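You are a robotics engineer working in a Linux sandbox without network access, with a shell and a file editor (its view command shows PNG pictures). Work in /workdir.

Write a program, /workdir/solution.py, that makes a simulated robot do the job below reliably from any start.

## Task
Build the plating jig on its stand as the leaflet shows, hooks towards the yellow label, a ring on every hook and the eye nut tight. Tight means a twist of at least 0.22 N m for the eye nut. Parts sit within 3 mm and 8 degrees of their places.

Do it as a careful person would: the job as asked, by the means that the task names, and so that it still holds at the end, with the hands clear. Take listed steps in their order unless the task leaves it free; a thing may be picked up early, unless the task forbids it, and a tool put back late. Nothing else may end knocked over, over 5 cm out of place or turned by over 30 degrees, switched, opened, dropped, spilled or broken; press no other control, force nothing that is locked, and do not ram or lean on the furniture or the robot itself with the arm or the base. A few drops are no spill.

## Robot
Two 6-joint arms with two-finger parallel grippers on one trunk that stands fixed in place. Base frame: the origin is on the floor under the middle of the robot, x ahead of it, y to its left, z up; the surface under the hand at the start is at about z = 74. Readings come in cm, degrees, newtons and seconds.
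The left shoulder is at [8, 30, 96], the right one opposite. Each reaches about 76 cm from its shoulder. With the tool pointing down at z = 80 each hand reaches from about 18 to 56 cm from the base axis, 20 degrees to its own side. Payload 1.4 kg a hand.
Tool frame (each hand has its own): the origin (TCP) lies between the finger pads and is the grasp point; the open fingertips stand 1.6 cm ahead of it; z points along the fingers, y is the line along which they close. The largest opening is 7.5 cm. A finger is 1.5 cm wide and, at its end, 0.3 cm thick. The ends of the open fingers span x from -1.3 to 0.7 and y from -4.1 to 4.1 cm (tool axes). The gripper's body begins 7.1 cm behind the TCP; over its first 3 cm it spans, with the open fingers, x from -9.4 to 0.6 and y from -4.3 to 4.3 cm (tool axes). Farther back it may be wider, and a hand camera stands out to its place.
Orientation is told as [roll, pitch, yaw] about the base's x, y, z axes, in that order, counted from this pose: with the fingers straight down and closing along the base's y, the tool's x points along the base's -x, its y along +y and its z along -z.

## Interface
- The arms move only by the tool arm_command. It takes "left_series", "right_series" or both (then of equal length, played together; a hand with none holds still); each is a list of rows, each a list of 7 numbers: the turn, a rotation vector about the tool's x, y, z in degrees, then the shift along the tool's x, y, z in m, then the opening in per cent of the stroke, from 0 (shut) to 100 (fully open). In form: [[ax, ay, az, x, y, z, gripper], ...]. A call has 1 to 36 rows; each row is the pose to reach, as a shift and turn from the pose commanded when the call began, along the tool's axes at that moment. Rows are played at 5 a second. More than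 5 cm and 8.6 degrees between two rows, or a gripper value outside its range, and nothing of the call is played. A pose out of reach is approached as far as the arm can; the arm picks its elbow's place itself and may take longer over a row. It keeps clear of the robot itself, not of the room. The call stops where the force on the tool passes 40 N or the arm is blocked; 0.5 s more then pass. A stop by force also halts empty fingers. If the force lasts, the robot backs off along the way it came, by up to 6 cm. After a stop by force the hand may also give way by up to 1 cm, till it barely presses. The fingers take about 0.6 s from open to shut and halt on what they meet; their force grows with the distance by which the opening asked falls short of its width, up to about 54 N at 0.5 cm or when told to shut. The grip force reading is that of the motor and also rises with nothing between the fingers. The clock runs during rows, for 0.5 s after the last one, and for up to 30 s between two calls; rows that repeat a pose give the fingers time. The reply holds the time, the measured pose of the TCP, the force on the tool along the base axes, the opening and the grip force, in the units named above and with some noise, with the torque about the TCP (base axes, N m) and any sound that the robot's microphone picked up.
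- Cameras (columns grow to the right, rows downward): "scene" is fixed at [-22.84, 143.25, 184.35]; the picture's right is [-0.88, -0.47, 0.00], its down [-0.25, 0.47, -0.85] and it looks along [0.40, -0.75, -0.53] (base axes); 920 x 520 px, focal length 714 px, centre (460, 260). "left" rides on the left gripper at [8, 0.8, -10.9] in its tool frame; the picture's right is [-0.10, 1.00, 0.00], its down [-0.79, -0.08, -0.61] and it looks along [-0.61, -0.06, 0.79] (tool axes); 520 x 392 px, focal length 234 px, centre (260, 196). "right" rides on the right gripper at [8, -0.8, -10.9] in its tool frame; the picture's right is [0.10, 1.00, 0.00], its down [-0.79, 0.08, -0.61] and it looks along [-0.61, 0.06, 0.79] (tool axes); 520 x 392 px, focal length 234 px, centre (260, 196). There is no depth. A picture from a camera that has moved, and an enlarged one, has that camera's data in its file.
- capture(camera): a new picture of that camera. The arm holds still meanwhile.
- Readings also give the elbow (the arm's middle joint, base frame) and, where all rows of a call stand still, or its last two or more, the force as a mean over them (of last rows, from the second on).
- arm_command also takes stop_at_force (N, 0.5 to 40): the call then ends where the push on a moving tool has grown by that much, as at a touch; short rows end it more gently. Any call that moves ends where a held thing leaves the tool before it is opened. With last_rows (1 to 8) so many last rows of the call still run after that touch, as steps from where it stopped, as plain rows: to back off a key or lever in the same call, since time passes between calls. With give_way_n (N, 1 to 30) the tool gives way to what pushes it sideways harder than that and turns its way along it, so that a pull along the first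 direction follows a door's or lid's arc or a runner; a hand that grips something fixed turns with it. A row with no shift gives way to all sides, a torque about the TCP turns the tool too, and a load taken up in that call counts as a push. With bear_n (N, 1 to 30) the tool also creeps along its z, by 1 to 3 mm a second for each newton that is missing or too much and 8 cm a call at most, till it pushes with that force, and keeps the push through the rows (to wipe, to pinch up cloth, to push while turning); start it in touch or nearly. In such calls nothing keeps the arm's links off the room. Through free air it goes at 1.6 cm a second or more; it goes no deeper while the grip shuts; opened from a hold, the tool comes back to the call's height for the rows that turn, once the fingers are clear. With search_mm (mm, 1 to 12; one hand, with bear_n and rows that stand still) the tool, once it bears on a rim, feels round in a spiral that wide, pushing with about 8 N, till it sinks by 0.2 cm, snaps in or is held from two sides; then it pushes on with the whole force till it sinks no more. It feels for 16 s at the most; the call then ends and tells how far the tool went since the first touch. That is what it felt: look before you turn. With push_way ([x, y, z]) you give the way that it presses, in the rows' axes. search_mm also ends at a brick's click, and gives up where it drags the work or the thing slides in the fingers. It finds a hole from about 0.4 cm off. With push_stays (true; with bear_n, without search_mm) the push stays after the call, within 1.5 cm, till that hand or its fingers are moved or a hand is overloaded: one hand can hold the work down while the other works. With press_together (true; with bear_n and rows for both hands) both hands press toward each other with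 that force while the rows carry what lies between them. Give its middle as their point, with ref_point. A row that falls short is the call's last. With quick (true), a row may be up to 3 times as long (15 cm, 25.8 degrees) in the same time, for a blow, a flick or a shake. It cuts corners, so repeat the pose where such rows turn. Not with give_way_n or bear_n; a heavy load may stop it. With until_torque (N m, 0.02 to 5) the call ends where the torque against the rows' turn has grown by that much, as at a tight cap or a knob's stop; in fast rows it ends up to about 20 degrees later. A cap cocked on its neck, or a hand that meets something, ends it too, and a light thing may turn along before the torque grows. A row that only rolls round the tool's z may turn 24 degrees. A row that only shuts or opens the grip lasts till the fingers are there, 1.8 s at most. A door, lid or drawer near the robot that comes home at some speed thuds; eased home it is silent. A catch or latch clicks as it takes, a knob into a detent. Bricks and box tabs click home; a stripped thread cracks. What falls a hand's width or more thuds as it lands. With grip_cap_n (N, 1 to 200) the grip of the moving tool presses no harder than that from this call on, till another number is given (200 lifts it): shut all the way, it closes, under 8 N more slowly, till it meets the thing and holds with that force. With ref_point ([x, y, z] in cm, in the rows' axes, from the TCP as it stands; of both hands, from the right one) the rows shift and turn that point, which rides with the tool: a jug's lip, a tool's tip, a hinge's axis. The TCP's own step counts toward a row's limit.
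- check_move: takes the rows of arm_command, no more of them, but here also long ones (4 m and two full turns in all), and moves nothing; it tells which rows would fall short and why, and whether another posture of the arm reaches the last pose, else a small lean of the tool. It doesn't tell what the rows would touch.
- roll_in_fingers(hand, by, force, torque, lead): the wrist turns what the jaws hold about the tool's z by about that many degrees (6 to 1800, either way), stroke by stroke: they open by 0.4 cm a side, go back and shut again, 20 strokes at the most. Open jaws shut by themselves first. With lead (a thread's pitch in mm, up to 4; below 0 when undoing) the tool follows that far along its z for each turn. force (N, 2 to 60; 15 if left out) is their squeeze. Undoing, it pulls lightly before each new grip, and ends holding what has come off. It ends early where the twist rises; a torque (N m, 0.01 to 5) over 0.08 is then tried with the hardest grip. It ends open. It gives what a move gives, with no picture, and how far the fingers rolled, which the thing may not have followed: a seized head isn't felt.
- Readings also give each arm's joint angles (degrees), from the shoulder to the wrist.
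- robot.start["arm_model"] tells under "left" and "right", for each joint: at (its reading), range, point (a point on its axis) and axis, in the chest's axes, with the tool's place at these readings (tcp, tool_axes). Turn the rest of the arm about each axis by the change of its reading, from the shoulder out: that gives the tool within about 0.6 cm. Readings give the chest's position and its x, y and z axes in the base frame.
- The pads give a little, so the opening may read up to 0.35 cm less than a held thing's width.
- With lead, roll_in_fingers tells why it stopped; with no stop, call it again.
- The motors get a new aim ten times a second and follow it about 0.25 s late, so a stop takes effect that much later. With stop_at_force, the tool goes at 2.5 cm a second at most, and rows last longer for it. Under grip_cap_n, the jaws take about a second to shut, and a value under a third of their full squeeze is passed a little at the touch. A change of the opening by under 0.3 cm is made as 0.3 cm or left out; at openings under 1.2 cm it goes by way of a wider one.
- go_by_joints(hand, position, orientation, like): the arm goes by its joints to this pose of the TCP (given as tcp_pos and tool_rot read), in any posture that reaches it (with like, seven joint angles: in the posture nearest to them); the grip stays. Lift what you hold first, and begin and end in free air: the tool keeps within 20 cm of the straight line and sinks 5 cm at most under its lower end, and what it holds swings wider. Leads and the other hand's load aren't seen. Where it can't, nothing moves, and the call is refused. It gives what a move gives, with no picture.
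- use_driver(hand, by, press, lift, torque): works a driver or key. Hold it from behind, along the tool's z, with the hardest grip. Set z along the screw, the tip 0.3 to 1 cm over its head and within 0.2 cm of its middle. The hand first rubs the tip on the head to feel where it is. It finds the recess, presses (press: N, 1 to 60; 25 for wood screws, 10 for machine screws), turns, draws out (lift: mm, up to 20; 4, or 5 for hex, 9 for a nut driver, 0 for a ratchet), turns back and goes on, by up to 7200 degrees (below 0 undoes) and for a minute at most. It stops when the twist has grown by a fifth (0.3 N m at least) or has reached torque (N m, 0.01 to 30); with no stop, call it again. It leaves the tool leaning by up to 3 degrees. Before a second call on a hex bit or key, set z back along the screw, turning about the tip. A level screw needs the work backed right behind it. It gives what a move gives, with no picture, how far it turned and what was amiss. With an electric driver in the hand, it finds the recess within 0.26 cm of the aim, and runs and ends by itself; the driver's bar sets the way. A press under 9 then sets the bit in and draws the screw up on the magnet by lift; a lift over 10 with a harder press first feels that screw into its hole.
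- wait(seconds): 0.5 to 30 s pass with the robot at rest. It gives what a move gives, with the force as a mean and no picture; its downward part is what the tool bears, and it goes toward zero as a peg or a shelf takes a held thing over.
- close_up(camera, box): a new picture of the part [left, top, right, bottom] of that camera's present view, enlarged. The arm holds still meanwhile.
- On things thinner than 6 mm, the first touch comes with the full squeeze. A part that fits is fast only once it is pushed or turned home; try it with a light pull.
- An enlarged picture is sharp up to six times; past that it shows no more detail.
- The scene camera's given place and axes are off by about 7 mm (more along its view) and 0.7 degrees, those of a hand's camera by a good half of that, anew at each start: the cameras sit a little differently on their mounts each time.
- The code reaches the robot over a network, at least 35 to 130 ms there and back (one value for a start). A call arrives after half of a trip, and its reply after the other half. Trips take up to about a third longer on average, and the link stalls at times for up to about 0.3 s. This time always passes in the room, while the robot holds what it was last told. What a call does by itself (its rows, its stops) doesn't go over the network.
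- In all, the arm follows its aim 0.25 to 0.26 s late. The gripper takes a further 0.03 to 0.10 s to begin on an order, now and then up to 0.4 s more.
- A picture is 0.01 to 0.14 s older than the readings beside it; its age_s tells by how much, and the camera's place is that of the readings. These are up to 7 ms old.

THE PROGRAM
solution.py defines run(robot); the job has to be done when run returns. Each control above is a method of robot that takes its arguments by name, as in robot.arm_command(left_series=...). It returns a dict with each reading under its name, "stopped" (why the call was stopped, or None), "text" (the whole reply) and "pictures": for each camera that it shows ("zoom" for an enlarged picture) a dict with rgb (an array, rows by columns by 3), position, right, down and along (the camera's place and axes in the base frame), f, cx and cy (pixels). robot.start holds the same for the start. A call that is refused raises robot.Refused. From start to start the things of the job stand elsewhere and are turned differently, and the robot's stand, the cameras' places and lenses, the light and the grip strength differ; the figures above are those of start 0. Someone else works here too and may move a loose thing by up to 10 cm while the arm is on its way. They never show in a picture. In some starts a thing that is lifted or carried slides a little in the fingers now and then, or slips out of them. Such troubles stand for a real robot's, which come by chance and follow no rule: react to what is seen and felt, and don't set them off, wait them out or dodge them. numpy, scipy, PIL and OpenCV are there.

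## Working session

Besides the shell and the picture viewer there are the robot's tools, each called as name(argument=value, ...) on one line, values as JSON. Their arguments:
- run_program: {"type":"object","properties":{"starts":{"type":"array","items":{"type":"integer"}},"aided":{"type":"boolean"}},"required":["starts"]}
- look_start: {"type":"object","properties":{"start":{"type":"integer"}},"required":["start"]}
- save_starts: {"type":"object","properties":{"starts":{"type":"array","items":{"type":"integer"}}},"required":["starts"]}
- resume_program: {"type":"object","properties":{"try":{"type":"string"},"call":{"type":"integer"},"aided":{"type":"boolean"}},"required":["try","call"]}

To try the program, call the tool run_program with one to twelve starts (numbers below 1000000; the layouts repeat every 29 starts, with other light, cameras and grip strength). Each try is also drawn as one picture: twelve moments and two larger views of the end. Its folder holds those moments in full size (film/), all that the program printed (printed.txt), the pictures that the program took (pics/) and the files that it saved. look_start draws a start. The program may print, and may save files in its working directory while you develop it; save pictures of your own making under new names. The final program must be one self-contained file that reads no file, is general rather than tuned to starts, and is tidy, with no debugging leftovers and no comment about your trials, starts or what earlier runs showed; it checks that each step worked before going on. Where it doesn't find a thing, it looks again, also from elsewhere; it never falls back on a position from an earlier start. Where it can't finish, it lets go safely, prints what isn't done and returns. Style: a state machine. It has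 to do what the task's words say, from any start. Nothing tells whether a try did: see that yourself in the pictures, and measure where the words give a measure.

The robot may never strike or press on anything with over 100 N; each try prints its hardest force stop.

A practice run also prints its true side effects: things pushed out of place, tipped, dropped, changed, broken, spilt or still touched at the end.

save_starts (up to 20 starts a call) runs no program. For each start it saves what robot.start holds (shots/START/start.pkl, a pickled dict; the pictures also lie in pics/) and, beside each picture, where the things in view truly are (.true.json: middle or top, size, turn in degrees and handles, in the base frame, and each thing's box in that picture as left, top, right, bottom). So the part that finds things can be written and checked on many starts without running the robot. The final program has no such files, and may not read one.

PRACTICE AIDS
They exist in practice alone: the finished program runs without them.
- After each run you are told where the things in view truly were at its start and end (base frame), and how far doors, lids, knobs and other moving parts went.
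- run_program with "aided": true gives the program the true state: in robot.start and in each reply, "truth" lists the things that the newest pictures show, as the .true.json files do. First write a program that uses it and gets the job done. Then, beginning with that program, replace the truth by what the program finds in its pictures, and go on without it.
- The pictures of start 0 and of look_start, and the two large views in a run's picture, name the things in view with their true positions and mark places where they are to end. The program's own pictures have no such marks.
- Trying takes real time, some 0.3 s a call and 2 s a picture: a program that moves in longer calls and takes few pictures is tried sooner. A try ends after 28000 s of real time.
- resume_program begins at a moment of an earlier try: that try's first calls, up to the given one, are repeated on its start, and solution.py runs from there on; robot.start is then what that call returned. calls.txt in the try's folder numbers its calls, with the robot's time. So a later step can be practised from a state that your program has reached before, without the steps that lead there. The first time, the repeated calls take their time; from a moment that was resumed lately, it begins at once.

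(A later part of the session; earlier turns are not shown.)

```bash
cd /workdir; cat src/f_plan.py
```

```text
# ---------------------------------------------------------------- grasps, places and plans

STAND_OFF, LIFT = 4.0, 3.0
WIDE_GAPE, NUT_PILOT = 5.4, 0.65
NUT_SEAT = STUD_FOOT + WASHER_HEIGHT
Hold = namedtuple("Hold", "pose width cost lifts shallow", defaults=(True, False))
Plan = namedtuple("Plan", "hand thing grasp hold berth")


def hold(point, azimuth, pitch, spot, width, cost=0.0, lifts=True, roll=0.0):
    """A grasp, in the thing's frame, that brings a spot (x, z) of the tool to the point."""
    return Hold(shift(*point) @ pointing(azimuth, pitch, roll) @ shift(-spot[0], 0, -spot[1]), width, cost, lifts)


def low_tip(pitch):
    """The spot of the fingertip that comes nearest to the table."""
    return 0.6 * min(pitch / 30, 1), 1.6


def bar_holds():
    """By the hub from the hooks' side, to build with; by the hub otherwise, to turn; by an arm or hook, to drag."""
    holds = [hold((-0.55 * side, 0, 0.25 + 1.17 * math.sin(math.radians(pitch))), 90 - 90 * side, pitch,
                  (-0.55, 1.6), 2.8, 0.2) for side in (1, -1) for pitch in (30, 44, 47, 50, 53)]
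    for azimuth in (90, -90):
        holds += [hold((0, 0, 0.3), azimuth, pitch, low_tip(pitch), 2.8) for pitch in (0, 15, 30, 45)]
        holds += [hold((0, y, 0.3), azimuth, pitch, low_tip(pitch), 1.04, 0.5, False)
                  for y in (-9.5, -6.5, 6.5, 9.5) for pitch in (15, 30, 45)]
        holds += [hold((0, math.copysign(10, -azimuth), 0.3), azimuth + skew, pitch, low_tip(pitch), 1.04, cost, False)
                  for skew, pitch, cost in ((0, 50, 1), (14, 45, 3), (-14, 45, 3), (27, 42, 5), (-27, 42, 5))]
    pinches = ((-2.6, 0.05, 35, 0, 1), (-2.6, 0.05, 50, 0, 1), (-3.1, 0.25, 52, 0, 2), (-3.0, 0.6, 56, 25, 3),
               (-3.0, 0.6, 56, -25, 3))
    return holds + [hold((x, y, z), 0, pitch, low_tip(pitch), 0.56, cost, False, roll)
                    for y in HOOK_PLACES for x, z, pitch, roll, cost in pinches]


def nut_holds():
    """By the eye, flat or across; by the collar, for a nut that has toppled."""
    holds = [hold((0, 0, EYE_CENTRE), azimuth, pitch, (0, 0.2), width, cost)
             for azimuth, width, cost in ((90, 0.7, 0), (0, 3.4, 1.5)) for pitch in (25, 40, 48, 54, 57)]
    return holds + [hold((0, 0, 0.9), azimuth, pitch, (0, 1.1), 2.4, 2.5)
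                    for azimuth in (0, 90) for pitch in (52, 58, 64)]


def ring_holds(kind):
    """Pinches of the wire: skewed about it, leaning along it, and more or less deep between the fingers."""
    line, thickness, _ = SHAPES[kind].wire
    places = (-0.7, 0, 0.7) if kind == "triangle ring" else (0,)
    upright = itertools.product(places, range(-45, 46, 15), range(-60, 61, 20), (0.75, 1.0))
    skewed = itertools.product((0,), (-90, -75, -60, 60, 75, 90), (-45, -25, 0, 25, 45), (0.9, 1.35))
    holds = []
    for along, twist, lean, depth in itertools.chain(upright, skewed):
        T = (turn("x", 180) @ shift(0, along, -line[:, 2].min()) @ turn("y", twist) @ pointing(90, lean)
             @ shift(0.1, 0, -depth))
        if hand_shape(2 * thickness + 0.35).distance(carry(inverse(T), line)).min() > thickness - 0.02:
            cost = (twist / 60) ** 2 + (lean / 110) ** 2 + 1.2 * (depth - 0.75)
            holds.append(Hold(T, 2 * thickness, cost, shallow=depth > 1.2))
    return holds


HOLDS = {
    "tube": [hold((0, 0, z), 0, pitch, (0, 0.9), 2.8) for pitch in (0, 25, 45, 52, 58, 64) for z in (1.0, 1.5)],
    "bar": bar_holds(),
    "washer": [hold((0, 0, -WASHER_HEIGHT / 2), 0, pitch, low_tip(pitch), 2.8, pitch / 100)
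               for pitch in (0, 20, 35, 42, 50, 55)],
    "nut": nut_holds(),
    **{kind: ring_holds(kind) for kind in RING_KINDS},
}


@lru_cache(maxsize=None)
def symmetries(kind):
    """Turns after which a thing looks the same."""
    if kind in RING_KINDS:
        spins, flip = turn("x", np.arange(0, 360, 120 if kind == "triangle ring" else 15)), turn("z", 180)
    elif kind in ("tube", "washer"):
        spins, flip = turn("z", np.arange(0, 360, 12)), turn("x", 180)
    else:
        return turn("z", [0, 180] if kind == "nut" else [0])
    return np.concatenate([spins, spins @ flip])


class Berth:
    """A place for a thing on an anchor (None: the table), the poses that will do there, and the way in.

    The way is a list of moves of the goal in the anchor's frame, from the stand-off to where the hand lets go.
    A part that is lost within the catchment, along x and y, may have dropped into the berth.
    """

    catchment = (2.2, 3.5)

    def __init__(self, kind, anchor, rest, way, slack):
        self.kind, self.anchor, self.rest, self.way, self.slack = kind, anchor, rest, way, slack
        self.goals, self.costs, self.thing = rest @ symmetries(kind), 0.0, None

    def base(self):
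        return np.eye(4) if self.anchor is None else self.anchor.world()

    def place(self):
        return self.base() @ self.rest


class PostBerth(Berth):
    """A place on the post, at a level above the table; entry is the rise at which the part clears the stud."""

    catchment = (10.0, 10.0)

    def __init__(self, kind, stand, level):
        self.entry = STUD_TOP - level
        way = shift(z=np.r_[self.entry + 1.8, np.linspace(self.entry, 0, int(self.entry / 5) + 2)])
        super().__init__(kind, stand, shift(z=level - SHAPES[kind].corners[0, 2]), way,
                         spread(0.05, 0.05, 0.1, 1.5, 1.5, 2.5))
        if kind == "nut":
            self.goals, self.slack = self.rest @ turn("z", np.arange(0, 360, 5)), spread(0.03, 0.03, 0.2, 0.7, 0.7, 15)


class HookBerth(Berth):
    """A ring's place on a hook; the ring may come in swung a little about the hook's dip."""

    def __init__(self, kind, bar, place):
        line, thickness, _ = SHAPES[kind].wire
        drop = 2.0 if kind == "triangle ring" else math.sqrt((line[0, 1] - thickness) ** 2 - 0.28 ** 2)
        way = shift([-3.3, -2.0, -1.1, 0, 0], 0, [drop + 0.72, drop + 0.72, drop + 0.68, drop + 0.1, 0.2])
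        self.dip, swings = shift(DIP_X, place, DIP_Z), np.array([0, -7, 7, -14, 14])
        super().__init__(kind, bar, self.dip @ shift(z=-drop), way, spread(0.25, 0.1, 0.08, 4, 3, 8))
        self.goals = ((self.dip @ turn("y", swings) @ shift(z=-drop))[:, None] @ symmetries(kind)).reshape(-1, 4, 4)
        self.costs = np.repeat((swings / 11) ** 2, len(symmetries(kind)))


def post_berths(stand):
    """The places on the post, from the bottom up; the nut's is where it starts on the thread."""
    berths, level = [], PLATE_TOP
    for kind in ("tube", "bar") * 3 + ("washer",):
        berths.append(PostBerth(kind, stand, level))
        level += np.ptp(SHAPES[kind].corners[:, 2])
    return berths + [PostBerth("nut", stand, STUD_TOP - NUT_PILOT)]


def table_berth(kind, rest, way=shift(z=[LIFT, 0.05])):
    return Berth(kind, None, rest, way, in_own_axes(ON_TABLE + LEVEL, pose(rest[:3, :3], (0, 0, 0))))


def lift_for(thing):
    """How far a thing is raised once it is gripped."""
    return {"hand": 0.0, "bar": 0.5}.get(thing.support(), LIFT)


class Planner:
    """Rates grasps by the joints' spare travel and the room round the hand; below zero means impossible.

    With a whim above zero the holds are rated partly by chance, so that a step that failed is tried another way.
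    """

    def __init__(self, bench):
        self.bench, self.whim = bench, 0.0

    def rate(self, hand, stages, costs, left_out=()):
        """Score of each candidate; a stage holds their tool poses and openings at one moment."""
        least_spare, least_room = (3, 0.2) if hand.load is None else (1, 0.05)
        alive, spare, joints = np.flatnonzero(np.isfinite(costs)), np.full(len(costs), 25.0), []
        for tools, _ in stages:
            joints.append(np.zeros((len(costs), 6)))
            joints[-1][alive], left = hand.solve(tools[alive])
            spare[alive] = np.minimum(spare[alive], left)
            alive = alive[spare[alive] > least_spare]
        ease = 15 + 1.5 * np.sqrt(np.maximum(spare, 0) / 25) - costs
        alive = alive[np.argsort(-ease[alive] + RANDOM.uniform(0, 1, len(alive)))][:700]
        room = np.full(len(costs), 1.5)
        for (_, openings), angles in zip(stages, joints):
            if len(alive):
                found = self.bench.clearance(hand, angles[alive], openings[alive], left_out, alone=True)
                room[alive] = np.minimum(room[alive], found)
                alive = alive[room[alive] > least_room]
        score = np.full(len(costs), -np.inf)
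        score[alive] = ease[alive] + 1.2 * np.log(room[alive])
        return score

    def picks(self, hand, thing, T, wanted=True, dragging=False):
        """For each hold, the score of the best way to take the thing at T, and that grasp."""
        holds = HOLDS[thing.kind]
        grasps = symmetries(thing.kind) @ np.array([hold.pose for hold in holds])[:, None]
        tools = (shift(z=0.4 * thing.propped) @ T @ grasps).reshape(-1, 4, 4)
        apt = np.array([(hold.lifts or dragging) and (thing.parent is None or not hold.shallow) for hold in holds])
        costs = [hold.cost for hold in holds] + RANDOM.uniform(0, self.whim, len(holds))
        costs, widths = (np.repeat(each, grasps.shape[1])
                         for each in (np.where(apt & wanted, costs, np.inf), [hold.width for hold in holds]))
        stages = [(tools @ shift(z=-STAND_OFF * share), widths + GAPE) for share in (0, 0.5, 1)]
        stages.append((shift(z=0 if dragging else lift_for(thing)) @ tools, widths))
        score = self.rate(hand, stages, costs, [thing]).reshape(len(holds), -1)
        return score.max(1), grasps[np.arange(len(holds)), score.argmax(1)]

    def places(self, hand, berth, holds, wanted=True, left_out=()):
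        """For each hold, the score of the best way into the berth, and that goal."""
        goals = (berth.goals @ np.array([hold.pose for hold in holds])[:, None]).reshape(-1, 4, 4)
        widths = np.repeat([hold.width for hold in holds], len(berth.goals))
        costs = np.where(wanted, np.zeros(len(holds)), np.inf)[:, None] + berth.costs + np.zeros(len(berth.goals))
        way = berth.base() @ berth.way
        last = way[-1] @ goals
        stages = [(last, widths + LET_GO)] + [(move @ goals, widths) for move in way[:-1]]
        stages.append((last @ shift(z=-STAND_OFF), widths + LET_GO))
        score = self.rate(hand, stages, costs.ravel(), left_out).reshape(len(holds), -1)
        return score.max(1), berth.goals[score.argmax(1)]

    def deliver(self, hand, berths):
        """The best of the berths for what a hand holds, and the goal there; None if it can reach none."""
        held = [hand.hold._replace(pose=inverse(hand.load.T))]
        options = [(*self.places(hand, berth, held), berth) for berth in berths]
        options = [(score[0], berth, goals[0]) for score, goals, berth in options if score[0] > 0]
        return max(options, key=lambda option: option[0])[1:] if options else None

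    def later_picks(self, hand, thing, T, wanted=True):
        """The scores that the holds will have once the jig stands."""
        self.bench.foreseen = [(JIG, stand.world()) for stand in self.bench.all_of("stand")]
        scores = self.picks(hand, thing, T, wanted)[0]
        self.bench.foreseen = []
        return scores

    def hemmed_in(self, thing):
        """Whether neither hand could lift the thing once the jig stands."""
        return not any(np.isfinite(self.later_picks(hand, thing, thing.world())).any() for hand in self.bench.hands)

    def ring_plans(self, rings, berths):
        """Plans, best first and None where there is none, that take one of the rings to a hook or on its way."""
        yield self.direct(rings, berths)
        yield from (self.fetch(ring, berths[0]) for ring in rings)

    def stack_plans(self, parts, berths):
        """Plans, best first and None where there is none, that lead to a part in the first of the post's berths.

        Parts that the jig would hem in are used first, or are moved out before the next bar goes on.
        """
        kind, berth_for = berths[0].kind, {berth.kind: berth for berth in berths[::-1]}
        hemmed = [part for part in parts if part.kind in berth_for and part.tries["moved"] < 5 and self.hemmed_in(part)]
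        first = self.direct([part for part in hemmed if part.kind == kind], berths[:1])
        for part in hemmed if kind == "bar" else []:
            if first is None or part is not first.thing:
                yield self.relay(part, berth_for[part.kind]) or self.bring_near(part)
        yield first
        parts = [part for part in parts if part.kind == kind]
        yield self.direct(parts, berths[:1])
        yield from (self.relay(part, berths[0]) for part in parts)
        yield from (self.bring_near(part) for part in parts)

    def direct(self, things, berths):
        """A plan that takes one of the things to one of the berths and leaves good plans for the other berths."""
        holds = HOLDS[berths[0].kind]
        scores, plans = np.full((len(berths), max(len(things), len(berths))), -100.0), {}
        for hand in self.bench.hands if things else []:
            picks = [self.picks(hand, thing, thing.world()) for thing in things]
            wanted = np.any([np.isfinite(score) for score, _ in picks], 0)
            for row, berth in enumerate(berths if wanted.any() else []):
                placing = self.places(hand, berth, holds, wanted, things if len(things) == 1 else ())[0]
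                for column, (picking, grasps) in enumerate(picks):
                    best = np.argmax(picking + placing)
                    if picking[best] + placing[best] > scores[row, column]:
                        scores[row, column] = picking[best] + placing[best]
                        plans[row, column] = Plan(hand, things[column], grasps[best], holds[best], berth)
        pairs = [pair for pair in zip(*linear_sum_assignment(-scores)) if pair in plans]
        return plans[max(pairs, key=scores.__getitem__)] if pairs else None

    def fetch(self, thing, berth):
        """A plan that takes the thing with the best hold there is, whether or not that suits the berth."""
        options = [(*self.picks(hand, thing, thing.world()), hand) for hand in self.bench.hands]
        score, grasps, hand = max(options, key=lambda option: option[0].max())
        best = score.argmax()
        return Plan(hand, thing, grasps[best], HOLDS[thing.kind][best], berth) if score[best] > 0 else None

    def handover(self, giver, berths):
        """Joint angles at which a hand best holds out its ring, and the plan of the hand that takes it."""
        bench, ring, taker = self.bench, giver.load, giver.partner
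        holds = HOLDS[ring.kind]
        ends = np.array([self.places(taker, berth, holds, left_out=[ring])[0] for berth in berths])
        lows, highs = (32, -10, TABLE + 12, -30, 20, -100), (48, 10, TABLE + 30, 100, 100, 100)
        x, y, z, inward, pitch, roll = RANDOM.uniform(lows, highs, (600, 6)).T
        joints, spare = giver.solve(shift(x, y, z) @ pointing(-giver.sign * inward, pitch, roll))
        joints = joints[spare > 12]
        joints, options = joints[bench.clearance(giver, joints, loaded=True, alone=True) > 2.5], []
        for count, angles in enumerate(joints[:40]):
            bench.giver = giver.parts(angles) + [(CAMERA, giver.frames(angles)[-1])]
            onward = ends.max(0) if count < 25 and np.isfinite(ends).any() else np.zeros(len(holds))
            picking, grasps = self.picks(taker, ring, giver.frames(angles)[-1] @ ring.T, np.isfinite(onward))
            best = np.argmax(picking + onward)
            plan = Plan(taker, ring, grasps[best], holds[best], berths[ends[:, best].argmax()])
            options += [(picking[best] + onward[best], angles, plan)] if picking[best] > 0 else []
            if len(options) >= 6:
                break
        bench.giver = []
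        return max(options, key=lambda option: option[0])[1:] if options else None

    def swing(self, nut):
        """The hand, pitch and middle azimuth that best allow a quarter turn round the nut's eye."""
        eye, options = carry(nut.world(), (0, 0, EYE_CENTRE)), []
        pitches, asides = (grid.ravel() for grid in np.meshgrid(np.arange(35, 76, 5), np.arange(-20, 21, 10)))
        for hand in self.bench.hands:
            middles = asides + azimuth_of(eye - hand.origin[:3, 3])
            stages = [(shift(*eye) @ pointing(middles + aside, pitches), np.full(len(pitches), WIDE_GAPE))
                      for aside in (-50, 0, 50)]
            score = self.rate(hand, stages, np.abs(pitches - 55) / 100, [nut])
            options.append((score.max(), hand, pitches[score.argmax()], middles[score.argmax()]))
        return max(options, key=lambda option: option[0])[1:]

    def free_spots(self, thing, count, rest=None):
        """Resting poses with room round them, on the part of the table where the parts were seen."""
        rest, balls, edges = resting(thing.kind)[0] if rest is None else rest, load_balls(thing.kind), self.bench.edges
        places = RANDOM.uniform([25, -35, -180], [65, 65, 180], (60 * count, 3))
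        places = places[np.argsort(np.linalg.norm(places[:, :2] - thing.world()[:2, 3], axis=1)
                                   * RANDOM.uniform(0.3, 1, len(places)))]
        spots = shift(*places[:, :2].T, TABLE) @ turn("z", places[:, 2]) @ rest
        points = carry(spots, balls[:, :3])
        room = 4 - (points[..., :2] @ edges[:, :2].T + edges[:, 2]).max(2)
        for shape, T in self.bench.solids(thing):
            room = np.minimum(room, shape.distance(carry(inverse(T), points).reshape(-1, 3)).reshape(room.shape))
        return spots[(room - balls[:, 3]).min(1) > 3.0][:count]

    def aside(self, hand):
        """A berth on the table for what a hand holds: in its resting pose if that can be, else as it is held."""
        thing, balls = hand.load, load_balls(hand.load.kind)
        tilted = pose(thing.world()[:3, :3], (0, 0, 0))
        as_held = shift(z=(balls[:, 3] - carry(tilted, balls[:, :3])[:, 2]).max()) @ tilted
        for rest in (None, as_held):
            for spot in self.free_spots(thing, 60, rest):
                berth = table_berth(thing.kind, spot)
                if self.deliver(hand, [berth]):
                    return berth
        return None

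    def relay(self, thing, berth):
        """A plan that sets the thing down where a hand can then take it to the berth."""
        hands = self.bench.hands
        ends = [self.places(hand, berth, HOLDS[thing.kind], left_out=[thing])[0] for hand in hands]
        return self.move(thing, lambda spot: max((self.later_picks(hand, thing, spot, np.isfinite(end)) + end).max()
                                                 for hand, end in zip(hands, ends)))

    def bring_near(self, thing):
        """A plan that sets the thing down where clearly more holds reach it, or else drags it nearer."""
        def holds_at(T):
            return sum(np.isfinite(self.later_picks(hand, thing, T)).sum() for hand in self.bench.hands)

        needed = holds_at(thing.world()) + 2
        return self.move(thing, lambda spot: holds_at(spot) - needed) or self.drag(thing)

    def move(self, thing, worth):
        """A plan that sets the thing down on a free spot whose worth is above zero."""
        holds, hands, options = HOLDS[thing.kind], self.bench.hands, []
        picks = [self.picks(hand, thing, thing.world()) for hand in hands]
        for spot in self.free_spots(thing, 150) if np.isfinite([score for score, _ in picks]).any() else []:
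            onward, stop = worth(spot), table_berth(thing.kind, spot)
            for hand, (picking, grasps) in zip(hands, picks) if onward > 0 else []:
                total = picking + self.places(hand, stop, holds, np.isfinite(picking), [thing])[0]
                best = total.argmax()
                if total[best] > 0:
                    options.append((onward + total[best], Plan(hand, thing, grasps[best], holds[best], stop)))
            if len(options) >= 6:
                break
        return max(options, key=lambda option: option[0])[1] if options else None

    def drag(self, thing):
        """A plan that pulls a far thing along the table towards the robot."""
        holds, T, balls = HOLDS[thing.kind], thing.world(), load_balls(thing.kind)
        for length, aside, hand in itertools.product((12, 7, 4), (0, 25, -25, 50, -50), self.bench.hands):
            picking, grasps = self.picks(hand, thing, T, dragging=True)
            pull = length * turn("z", azimuth_of(hand.origin[:3, 3] - T[:3, 3]) + aside)[:3, 0]
            stop = table_berth(thing.kind, shift(*pull) @ T, shift(*np.outer(-pull, [0.6, 0.3, 0])))
            swept = carry(stop.way @ stop.rest, balls[:, :3]).reshape(-1, 3)
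            if min(shape.distance(carry(inverse(place), swept)).min() for shape, place in self.bench.solids(thing)) > 2:
                total = picking + self.places(hand, stop, holds, np.isfinite(picking), [thing])[0]
                if total.max() > 0:
                    return Plan(hand, thing, grasps[total.argmax()], holds[total.argmax()]._replace(lifts=False), stop)
        return None
```

```bash
cd /workdir; cat src/c_vision.py
```

```text
# ---------------------------------------------------------------- pictures

WOOD = np.array([0.21, 0.33, 5.05])
SHARP, DIRECTIONS = ("steel", "brass", "mirror", "wood"), 16
PAINTS = {
    "green": lambda red, warm, light: ramp(-red, 0.05, 0.35),
    "yellow": lambda red, warm, light: ramp(warm - 1.5 * red, 0.25, 0.6) * ramp(red, -0.1, 0),
    "copper": lambda red, warm, light: ramp(red, 0.29, 0.43) * ramp(warm - 1.5 * red, 0.35, 0.15),
    "grey": lambda red, warm, light: ramp(warm, 0.25, 0.1) * ramp(red, -0.25, -0.12),
    "finger": lambda red, warm, light: ramp(warm, 0.3, 0.15) * ramp(light, 4.9, 4.4),
    "paper": lambda red, warm, light: ramp(warm, 0.22, 0.12) * ramp(red, -0.12, -0.05) * ramp(light, 4.9, 5.15),
    "steel": lambda red, warm, light: ramp(warm + red, 0.6, 0.3) * ramp(red, -0.25, -0.12),
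    "brass": lambda red, warm, light: ramp(warm, 0.55, 0.85),
    "table": lambda red, warm, light: ramp(abs(red - 0.22), 0.16, 0.1) * ramp(abs(warm - 0.38), 0.24, 0.16),
}


class View:
    """One picture, with the frame of its camera and the camera's colour cast."""

    def __init__(self, picture, frame, cast):
        self.rgb, self.frame, self.cast = picture["rgb"].astype(np.float32), frame, cast
        self.focal, self.centre = picture["f"], np.array([picture["cx"], picture["cy"]])
        self.size = np.array(self.rgb.shape[1::-1])
        self.maps = {}
        self.refresh()

    def refresh(self):
        self.camera = self.frame.world()
        self.eye = self.camera[:3, 3]

    def local(self, points):
        return (points - self.eye) @ self.camera[:3, :3]

    def project(self, points):
        local = self.local(points)
        return self.centre + self.focal * local[..., :2] / np.maximum(local[..., 2:], 0.5)

    def rays(self, pixels):
        flat = (pixels - self.centre) / self.focal
        return np.concatenate([flat, np.ones(flat.shape[:-1] + (1,))], -1) @ self.camera[:3, :3].T

    def on_level(self, pixels, z):
        rays = self.rays(pixels)
        return self.eye + rays * (z - self.eye[2]) / np.minimum(rays[..., 2:], -1e-3)

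    def inside(self, pixels, border=4):
        return np.all((pixels > border) & (pixels < self.size - border), -1)

    def colour(self, rgb):
        """Redness, warmth and lightness, with the camera's cast taken out."""
        r, g, b = np.moveaxis(np.log(rgb + 6), -1, 0)
        return r - g - self.cast[0], g - b - self.cast[1], (r + g + b) / 3 - self.cast[2]

    def paint_map(self, paint, blur=0):
        if (paint, blur) not in self.maps:
            if blur:
                self.maps[paint, blur] = cv2.GaussianBlur(self.paint_map(paint), (0, 0), blur / 2)
            else:
                self.maps[paint, blur] = PAINTS[paint](*self.colour(self.rgb)).astype(np.float32)
        return self.maps[paint, blur]

    def edge_maps(self):
        """Sharp edges of any colour: their strength, their direction, and the distance to them by direction."""
        if "edges" not in self.maps:
            down, right = np.gradient(cv2.GaussianBlur(np.sqrt(self.rgb + 6), (0, 0), 0.8), axis=(0, 1))
            slope = np.sqrt((down ** 2 + right ** 2).sum(2))
            angle = np.arctan2(2 * (down * right).sum(2), (right ** 2 - down ** 2).sum(2)) / 2
            grid, across = np.dstack(np.indices(slope.shape)[::-1]) + 0.5, np.dstack([np.cos(angle), np.sin(angle)])
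            beside = [[lookup(slope, grid + k * way * across) for way in (1, -1)] for k in (1, 3)]
            strength = (slope - np.mean(beside[1], 0)) / (0.025 + 0.6 * np.percentile(slope, 30))
            crest = (slope >= np.max(beside[0], 0)) & (strength > 1) & (slope > 1.3 * np.min(beside[1], 0))
            labels = cv2.connectedComponents(np.uint8(crest))[1]
            crest &= np.bincount(labels.ravel(), np.minimum(strength, 5).ravel())[labels] > 30
            distances = [cv2.distanceTransform(np.uint8(~(crest & (np.cos(2 * (angle - way)) > 0.84))), cv2.DIST_L2, 3)
                         for way in np.arange(DIRECTIONS) * math.pi / DIRECTIONS]
            self.maps["edges"] = strength, angle, np.array(distances)
        return self.maps["edges"]

    def edge_distance(self, pixels, normals):
        """Distance in pixels to the nearest sharp edge that has about this normal."""
        way = np.round(np.arctan2(normals[..., 1], normals[..., 0]) * DIRECTIONS / math.pi).astype(int) % DIRECTIONS
        column, row = np.moveaxis(np.clip(pixels, 0, self.size - 1).astype(int), -1, 0)
        return self.edge_maps()[2][way, row, column]

    def slopes(self, points, normals, origin):
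        """How the points move along their normals in the picture, per step of their thing about the origin."""
        local = self.local(points)
        gradient = np.c_[normals, -(normals * local[:, :2]).sum(1) / local[:, 2]] * self.focal / local[:, 2:]
        gradient = gradient @ self.camera[:3, :3].T
        return np.c_[gradient, np.cross(points - origin, gradient)]


def lookup(image, pixels):
    pixels = (pixels - 0.5).astype(np.float32)
    return cv2.remap(image, pixels[..., 0], pixels[..., 1], cv2.INTER_LINEAR, borderMode=cv2.BORDER_REPLICATE)


def colour_cast(view):
    """How many samples of the table's wood show, and the camera's cast that they give."""
    pixels = view.project(block(np.arange(28, 62.0), np.arange(-25, 60.0), (TABLE,)))
    pixels = pixels[view.inside(pixels)]
    if len(pixels) < 300:
        return 0, view.cast
    red, warm, light = view.colour(lookup(view.rgb, pixels[None])[0])
    wood = (red > 0.08) & (red < 0.5) & (warm > 0.15) & (warm < 0.7) & (light > 4.2)
    if wood.sum() < 200:
        return 0, view.cast
    return wood.sum(), np.median([red[wood], warm[wood], light[wood]], 1) - WOOD + view.cast


def first_hits(view, pixels, shape, T):
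    """Depth at which each pixel's ray meets each part of a shape."""
    rays, to_middle = view.rays(pixels), carry(T, shape.middle) - view.eye
    near = np.linalg.norm(np.cross(unit(rays), to_middle), axis=1) < shape.radius
    depths = np.full((len(pixels), len(shape.paints)), np.inf)
    if near.any():
        depths[near] = shape.depths((view.eye - T[:3, 3]) @ T[:3, :3], rays[near] @ T[:3, :3])
    return depths


def outline(view, shape, T, others, gap=6.0):
    """Points of a shape's outline that should show in the picture, their picture normals and their paints."""
    ends, outward, owner = shape.rim((view.eye - T[:3, 3]) @ T[:3, :3])
    ends, outward = carry(T, ends), outward @ T[:3, :3].T
    pixels = view.project(ends)
    lengths = np.linalg.norm(np.diff(np.clip(pixels, -view.size, 2 * view.size), axis=1)[:, 0], axis=1)
    enlarged = view.focal > 20 * view.local(ends[:, 0])[:, 2]
    lengths *= np.isin(shape.paints[owner], [*PAINTS, "wood"]) | (shape.paints[owner] == "mirror") & enlarged
    counts = np.diff(np.r_[0, np.round(np.cumsum(np.minimum(lengths / gap, 120)))]).astype(int)
    which = np.repeat(np.arange(len(counts)), counts)
    share = (np.arange(len(which)) - (np.cumsum(counts) - counts)[which] + 0.5) / counts[which]
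    along = ends[which, 1] - ends[which, 0]
    points = ends[which, 0] + along * share[:, None]
    shown = view.inside(view.project(points)) & (view.local(points)[:, 2] > 2)
    which, along, points = which[shown], along[shown], points[shown]
    pixels, depth, owner = view.project(points), view.local(points)[:, 2:], owner[which]
    normals = unit(view.project(points + along * 1e-3) - pixels)[:, ::-1] * [-1, 1]
    normals *= np.sign(((view.project(points + 1e-3 * outward[which]) - pixels) * normals).sum(1))[:, None]
    paints, count = shape.paints[owner], len(points)
    probes = np.vstack([pixels - 1.5 * normals, pixels + 3.0 * normals])
    clear = np.ones(count, bool)
    for index, (other, place) in enumerate([(shape, T)] + others):
        hits = first_hits(view, probes, other, place)
        if index == 0:
            hits[np.arange(count), owner] = np.inf
            hits[count + np.flatnonzero(owner < len(shape.pieces)), owner[owner < len(shape.pieces)]] = np.inf
        alike = np.isfinite(hits[count:]) & (paints[:, None] == other.paints) & (other.paints != "wood")
        clear &= ~((np.minimum(hits[:count], hits[count:]) < depth - 0.1) | alike).any(1)
    return points[clear], normals[clear], paints[clear]


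def find_edges(view, pixels, normals, paints, reach):
    """Where along each normal its paint ends, and how clearly."""
    offsets = np.arange(-reach - 4, reach + 5.0)
    line = pixels[:, None] + offsets[:, None] * normals[:, None]
    tangents = normals[:, None, ::-1] * [-1, 1]
    rgb = sum(lookup(view.rgb, line + k * tangents) for k in (-1, 0, 1)) / 3
    colour, painted = view.colour(rgb), np.zeros(rgb.shape[:2])
    for paint in set(paints):
        painted[paints == paint] = PAINTS[paint](*colour)[paints == paint]

    def mean_at(values, *places):
        return sum(values[:, k:k + 2 * reach + 1] for k in places) / len(places)

    jump = np.linalg.norm(mean_at(rgb, 3) - mean_at(rgb, 5), axis=2)
    score = (mean_at(painted, 1, 2, 3) - mean_at(painted, 5, 6, 7)) * (0.6 + 0.4 * ramp(jump, 0, 60))
    places, rows = np.arange(-reach, reach + 1), np.arange(len(pixels))
    best = np.argmax(score * (1 - 0.4 * (places / (reach + 1)) ** 2), 1)
    near = rgb[rows[:, None], best[:, None] + np.arange(9)]
    change = np.maximum((-np.diff(near, axis=1) * (near[:, :2] - near[:, 7:]).mean(1)[:, None]).sum(2), 0)
    change[:, [0, -1]] = 0
    change = np.maximum(change - 0.3 * change.max(1, keepdims=True), 0)
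    return places[best] + change @ (np.arange(8) - 3.5) / (change.sum(1) + 1e-9), score[rows, best]


def find_sharp_edges(view, pixels, normals, reach):
    """Where along each normal a sharp edge crosses it, and how clearly; for metal, which mirrors any colour."""
    strength, angle, _ = view.edge_maps()
    offsets, rows = np.arange(-reach - 1, reach + 2.0), np.arange(len(pixels))
    line, tangents = pixels[:, None] + offsets[:, None] * normals[:, None], normals[:, None, ::-1] * [-1, 1]
    facing = np.arctan2(normals[:, 1:], normals[:, :1])
    profile = sum(lookup(strength, line + k * tangents) for k in (-1.5, 0, 1.5)) / 3
    square = lookup(np.cos(2 * angle), line) * np.cos(2 * facing) + lookup(np.sin(2 * angle), line) * np.sin(2 * facing)
    before, here, after = profile[:, :-2], profile[:, 1:-1], profile[:, 2:]
    score = ramp(here, 0.3, 3.0) * ramp(square[:, 1:-1], 0.5, 0.8) * (here >= np.maximum(before, after))
    best = np.argmax(score * (1 - 0.6 * (offsets[1:-1] / (reach + 1)) ** 2), 1)
    peak = (after - before) / np.maximum(2 * (2 * here - before - after), 1e-6)
    return offsets[best + 1] + np.clip(peak[rows, best], -0.5, 0.5), score[rows, best]


def stepped(T, step, origin):
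    """T after a step in world axes about the origin."""
    R = rotation(step[3:])
    return pose(R, origin - R @ origin + step[:3]) @ T


def paint_rater(view, points, normals, paints, origin):
    """Rates steps of an outline by the paint inside it against the paint outside, or by sharp edges along it."""
    def rate(steps, scale):
        pixels = view.project(points + steps[:, None, :3] + np.cross(steps[:, None, 3:], points - origin))
        score = np.zeros(len(steps))
        for paint in set(paints):
            k = paints == paint
            if paint in SHARP:
                score += (1 / (1 + (view.edge_distance(pixels[:, k], normals[k]) / min(scale, 5)) ** 2)).sum(1)
            else:
                image = view.paint_map(paint, 2 ** int(math.log2(scale)))
                inner, outer = (lookup(image, pixels[:, k] + sign * scale * normals[k]) for sign in (-1, 1))
                score += (inner - outer).sum(1)
        return score / len(points)
    return rate


def wire_rater(view, shape, T, others):
    """Rates steps of a shiny wire by the sharp edges along both its sides, and a little by its paint."""
    line, thickness, paint = shape.wire
    line = line @ T[:3, :3].T
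    grid = block(*(np.arange(3.0, size, 6) for size in view.size), (0,))[:, :2]
    near = np.linalg.norm(np.cross(unit(view.rays(grid)), T[:3, 3] - view.eye), axis=1) < shape.radius
    nearest = np.full(len(grid), 1e3)
    for other, place in others:
        nearest[near] = np.minimum(nearest[near], first_hits(view, grid[near], other, place).min(1))
    nearest = cv2.erode(nearest.reshape(-1, len(set(grid[:, 1]))).T.astype(np.float32), np.ones((2, 2)))

    def rate(steps, scale):
        points = line @ np.swapaxes(Rotation.from_rotvec(steps[:, 3:]).as_matrix(), 1, 2) + steps[:, None, :3] + T[:3, 3]
        pixels, depth = view.project(points), view.local(points)[..., 2]
        along = np.roll(pixels, 1, 1) - np.roll(pixels, -1, 1)
        normals, half = unit(along)[..., ::-1] * [-1, 1], (thickness * view.focal / np.maximum(depth, 2))[..., None]
        weights, image, score = np.sqrt(np.linalg.norm(along, axis=2)), view.paint_map(paint, 2), 0
        for side in (normals, -normals):
            rim = pixels + half * side
            fits = 1 / (1 + (view.edge_distance(rim, normals) / scale) ** 2)
            fits += 0.3 * (lookup(image, pixels + 0.5 * half * side) - lookup(image, rim + (1.5 + scale) * side))
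            shown = view.inside(rim) & (lookup(nearest, rim / 6) > depth - 0.3)
            score += (np.where(shown, fits, 0.55) * weights).sum(1) / weights.sum(1)
        return score
    return rate


def coarse_step(view, shape, T, others, prior):
    """Random search, within the prior, for the step that lays the outline on its borders in the picture."""
    origin = T[:3, 3]
    points, normals, paints = outline(view, shape, T, others)
    picked = RANDOM.permutation(len(points))[:130]
    if len(picked) < 8:
        return np.zeros(6)
    points, normals, paints = points[picked], normals[picked], paints[picked]
    root = np.linalg.cholesky(prior)
    slopes = view.slopes(points, normals, origin) @ root
    stiffness = slopes.T @ slopes / len(points)
    doubt = math.sqrt(np.trace(stiffness))
    if doubt < 1.0:
        return np.zeros(6)
    slim = shape.slim * view.focal / np.median(view.local(points)[:, 2])
    scale, kept = max(min(doubt / 1.5, slim), 1.5), 12
    if shape.pieces:
        rate = paint_rater(view, points, normals, paints, origin)
    else:
        rate, scale, kept = wire_rater(view, shape, T, others), min(scale, 4.0), 30
    tries = RANDOM.normal(size=(int(np.clip(400 * doubt / scale, 400, 2000)), 6)) * 1.3
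    tries[0] = 0
    for _ in range(4 + int(math.log2(scale))):
        best = tries[np.argsort(0.008 * (tries ** 2).sum(1) - rate(tries @ root.T, scale))[:kept]]
        jitter = np.linalg.cholesky(np.linalg.inv(3 * np.eye(6) + stiffness / (0.7 * scale) ** 2))
        tries = np.vstack([best, np.repeat(best, 20, 0) + RANDOM.normal(size=(20 * kept, 6)) @ jitter.T])
        scale = max(scale * 0.6, 1.5)
    return root @ best[0]


class Fit:
    """A shape's outline fitted to a picture, starting from a pose T with a prior on steps about its origin.

    The shape's own errors put a floor under the result's certainty, most of all along the line of sight.
    """

    def __init__(self, view, shape, T, others, prior):
        origin, self.quality, self.count, self.surprise = T[:3, 3], 0.0, 0, 0.0
        floor = spread(0.01, 0.1) + np.pad(np.outer(*[0.01 * (origin - view.eye)] * 2), (0, 3))
        self.step, self.pose = coarse_step(view, shape, T, others, prior + floor), T
        certainty = np.linalg.inv(prior + floor)
        for reach in (5, 4, 3, 2) if shape.pieces else (3, 3, 2):
            place = stepped(T, self.step, origin)
            points, normals, paints = outline(view, shape, place, others, 5.0)
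            self.count = len(points)
            if self.count < 10:
                return
            pixels, sharp, (offsets, score) = view.project(points), np.isin(paints, SHARP), np.zeros((2, self.count))
            if sharp.any():
                offsets[sharp], score[sharp] = find_sharp_edges(view, pixels[sharp], normals[sharp], reach)
            if not sharp.all():
                offsets[~sharp], score[~sharp] = find_edges(view, pixels[~sharp], normals[~sharp], paints[~sharp], reach)
            slopes = np.c_[view.slopes(points, normals, place[:3, 3]), np.ones(self.count)]
            noise = np.hypot(0.4, shape.rough * view.focal / view.local(points)[:, 2])
            base = np.zeros((7, 7))
            base[:6, :6], base[6, 6] = certainty, 1 / (0.7 * np.median(noise)) ** 2
            change = np.zeros(7)
            for _ in range(4):
                miss = offsets - slopes @ change
                trust = (score > 0.2) / (1 + (miss / np.maximum(0.5 * reach, 1.5 * noise)) ** 2) ** 2
                weights = trust / noise ** 2 * min(1.0, 30 / (trust.sum() + 1e-9))
                total = base + slopes.T @ (slopes * weights[:, None])
                change = np.linalg.solve(total, slopes.T @ (weights * offsets) - base @ np.r_[self.step, 0])
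            self.step = np.r_[self.step[:3] + change[:3],
                              rotation_vector(rotation(change[3:6]) @ rotation(self.step[3:]))]
        total = np.linalg.inv(np.linalg.inv(total)[:6, :6])
        self.pose, self.surprise = stepped(T, self.step, origin), self.step @ certainty @ self.step
        self.quality = np.mean((score > 0.2) & (np.abs(offsets - slopes @ change) < np.maximum(1.2, 1.5 * noise)))
        if not shape.pieces:
            inner = pixels - normals * 0.6 * shape.wire[1] * view.focal / view.local(points)[:, 2:]
            self.quality *= ramp(lookup(view.paint_map(shape.wire[2], 2), inner[None]).mean(), 0.1, 0.3)
        weight = 0.02 + 0.5 * ramp(self.quality, 0.45, 0.85) ** 2
        damping = weight * np.linalg.inv(np.eye(6) + weight * (total - certainty) @ floor)
        self.information, self.pull = damping @ (total - certainty), damping @ total @ self.step


# ---------------------------------------------------------------- what is believed about the poses

def skew(v):
    return np.array([[0, -v[2], v[1]], [v[2], 0, -v[0]], [-v[1], v[0], 0]])


class Belief:
    """Covariance of the errors of all frames, six numbers each."""

    def __init__(self):
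        self.frames, self.covariance = [], np.zeros((0, 0))

    def enrol(self, frame):
        frame.slots = slice(len(self.covariance), len(self.covariance) + 6)
        self.frames.append(frame)
        self.covariance = np.pad(self.covariance, (0, 6))

    def snapshot(self):
        return self.covariance.copy(), [(frame, dict(vars(frame))) for frame in self.frames]

    def restore(self, snapshot):
        self.covariance, self.frames = snapshot[0], [frame for frame, _ in snapshot[1]]
        for frame, state in snapshot[1]:
            vars(frame).update(state)

    def reset(self, frame, doubt):
        self.covariance[frame.slots] = self.covariance[:, frame.slots] = 0
        self.loosen(frame, doubt)

    def loosen(self, frame, doubt):
        self.covariance[frame.slots, frame.slots] += doubt

    def fade(self, frame, keep, doubt):
        """Lets a frame's offset fade towards zero and its covariance towards the given one."""
        frame.T = nudge(keep * step_of(frame.T))
        self.covariance[frame.slots] *= keep
        self.covariance[:, frame.slots] *= keep
        self.loosen(frame, doubt * (1 - keep ** 2))

    def relative(self, frame, reference, origin):
        """How the errors move a frame against another, about the origin, and the covariance of that."""
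        effect = frame.effect(origin) - reference.effect(origin)
        return effect, effect @ self.covariance @ effect.T + spread(0.01, 0.02)

    def absorb(self, frame, camera, fit):
        """Takes in a fit of a frame's pose against a camera."""
        T = frame.world()
        effect, prior = self.relative(frame, camera, T[:3, 3])
        posterior = np.linalg.inv(np.linalg.inv(prior) + fit.information)
        wanted = inverse(camera.world()) @ stepped(T, posterior @ fit.pull, T[:3, 3])
        gain = self.covariance @ effect.T @ np.linalg.inv(prior)
        self.covariance -= gain @ (prior - posterior) @ gain.T
        self.covariance = (self.covariance + self.covariance.T) / 2
        for _ in range(2 if np.linalg.norm(fit.step[3:]) > 0.02 else 1):
            goal, now = camera.world() @ wanted, frame.world()
            errors = gain @ np.r_[goal[:3, 3] - now[:3, 3], rotation_vector(goal[:3, :3] @ now[:3, :3].T)]
            for each in self.frames:
                each.correct(errors[each.slots])


class Frame:
    """An uncertain pose on a parent frame; None is the world."""

    kind = "hand"

    def __init__(self, belief, parent, T, doubt):
        self.belief = belief
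        belief.enrol(self)
        self.put(parent, T, doubt)

    def put(self, parent, T, doubt):
        self.parent, self.T = parent, T
        self.belief.reset(self, doubt)

    def world(self):
        return self.T if self.parent is None else self.parent.world() @ self.T

    def correct(self, errors):
        self.T = self.T @ nudge(errors)

    def own_effect(self, origin):
        T = self.world()
        R = T[:3, :3]
        return np.block([[R, skew(T[:3, 3] - origin) @ R], [np.zeros((3, 3)), R]])

    def effect(self, origin):
        """This frame's step about the origin, in world axes, per error of every frame."""
        effect = np.zeros((6, len(self.belief.covariance))) if self.parent is None else self.parent.effect(origin)
        effect[:, self.slots] = self.own_effect(origin)
        return effect


class Linkage(Frame):
    """An arm from its base to its tool; its errors are the offsets of the joint readings."""

    def __init__(self, belief, base, sign, reading):
        self.sign, self.offsets = sign, np.zeros(6)
        super().__init__(belief, base, np.eye(4), np.diag(np.radians([1.5, 1.0, 1.5, 2.0, 2.5, 3.0]) ** 2))
        self.read(reading)

    def read(self, reading):
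        self.reading = reading
        self.links = links(self.sign, reading + self.offsets)
        self.T = self.links[-1]

    def correct(self, errors):
        self.offsets = self.offsets + np.degrees(errors)
        self.read(self.reading)

    def own_effect(self, origin):
        base, senses = self.parent.world(), (-self.sign, 1, 1, 1, self.sign, self.sign)
        columns = []
        for link, axis, sense in zip(self.links, JOINT_AXES, senses):
            T = base @ link
            columns.append(np.r_[np.cross(T[:3, 3] - origin, T[:3, axis]), T[:3, axis]] * sense)
        return np.array(columns).T


class Thing(Frame):
    """A frame with a shape. Its slack tells how far it may have moved on its parent since it was last seen."""

    def __init__(self, belief, kind, parent, T, doubt):
        self.kind, self.shape, self.last_fit, self.tries = kind, SHAPES[kind], None, Counter()
        super().__init__(belief, parent, T, doubt)

    def put(self, parent, T, doubt, slack=None):
        super().put(parent, T, doubt)
        self.slack = doubt if slack is None else slack
        self.lost = self.sought = self.guessed = self.propped = False

    def lose(self, last_seen):
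        self.put(None, last_seen, spread(1.0, 10.0))
        self.lost = True

    def support(self):
        return "table" if self.parent is None else self.parent.kind

    def stir(self, share):
        self.belief.loosen(self, self.slack * share ** 2)

    def corners(self):
        return carry(self.world(), self.shape.corners)


def in_own_axes(doubt, T):
    """A covariance of steps in a parent's frame, as one of steps of the thing at T."""
    back = T[:3, :3].T
    adjoint = np.block([[back, -back @ skew(T[:3, 3])], [np.zeros((3, 3)), back]])
    return adjoint @ doubt @ adjoint.T
```

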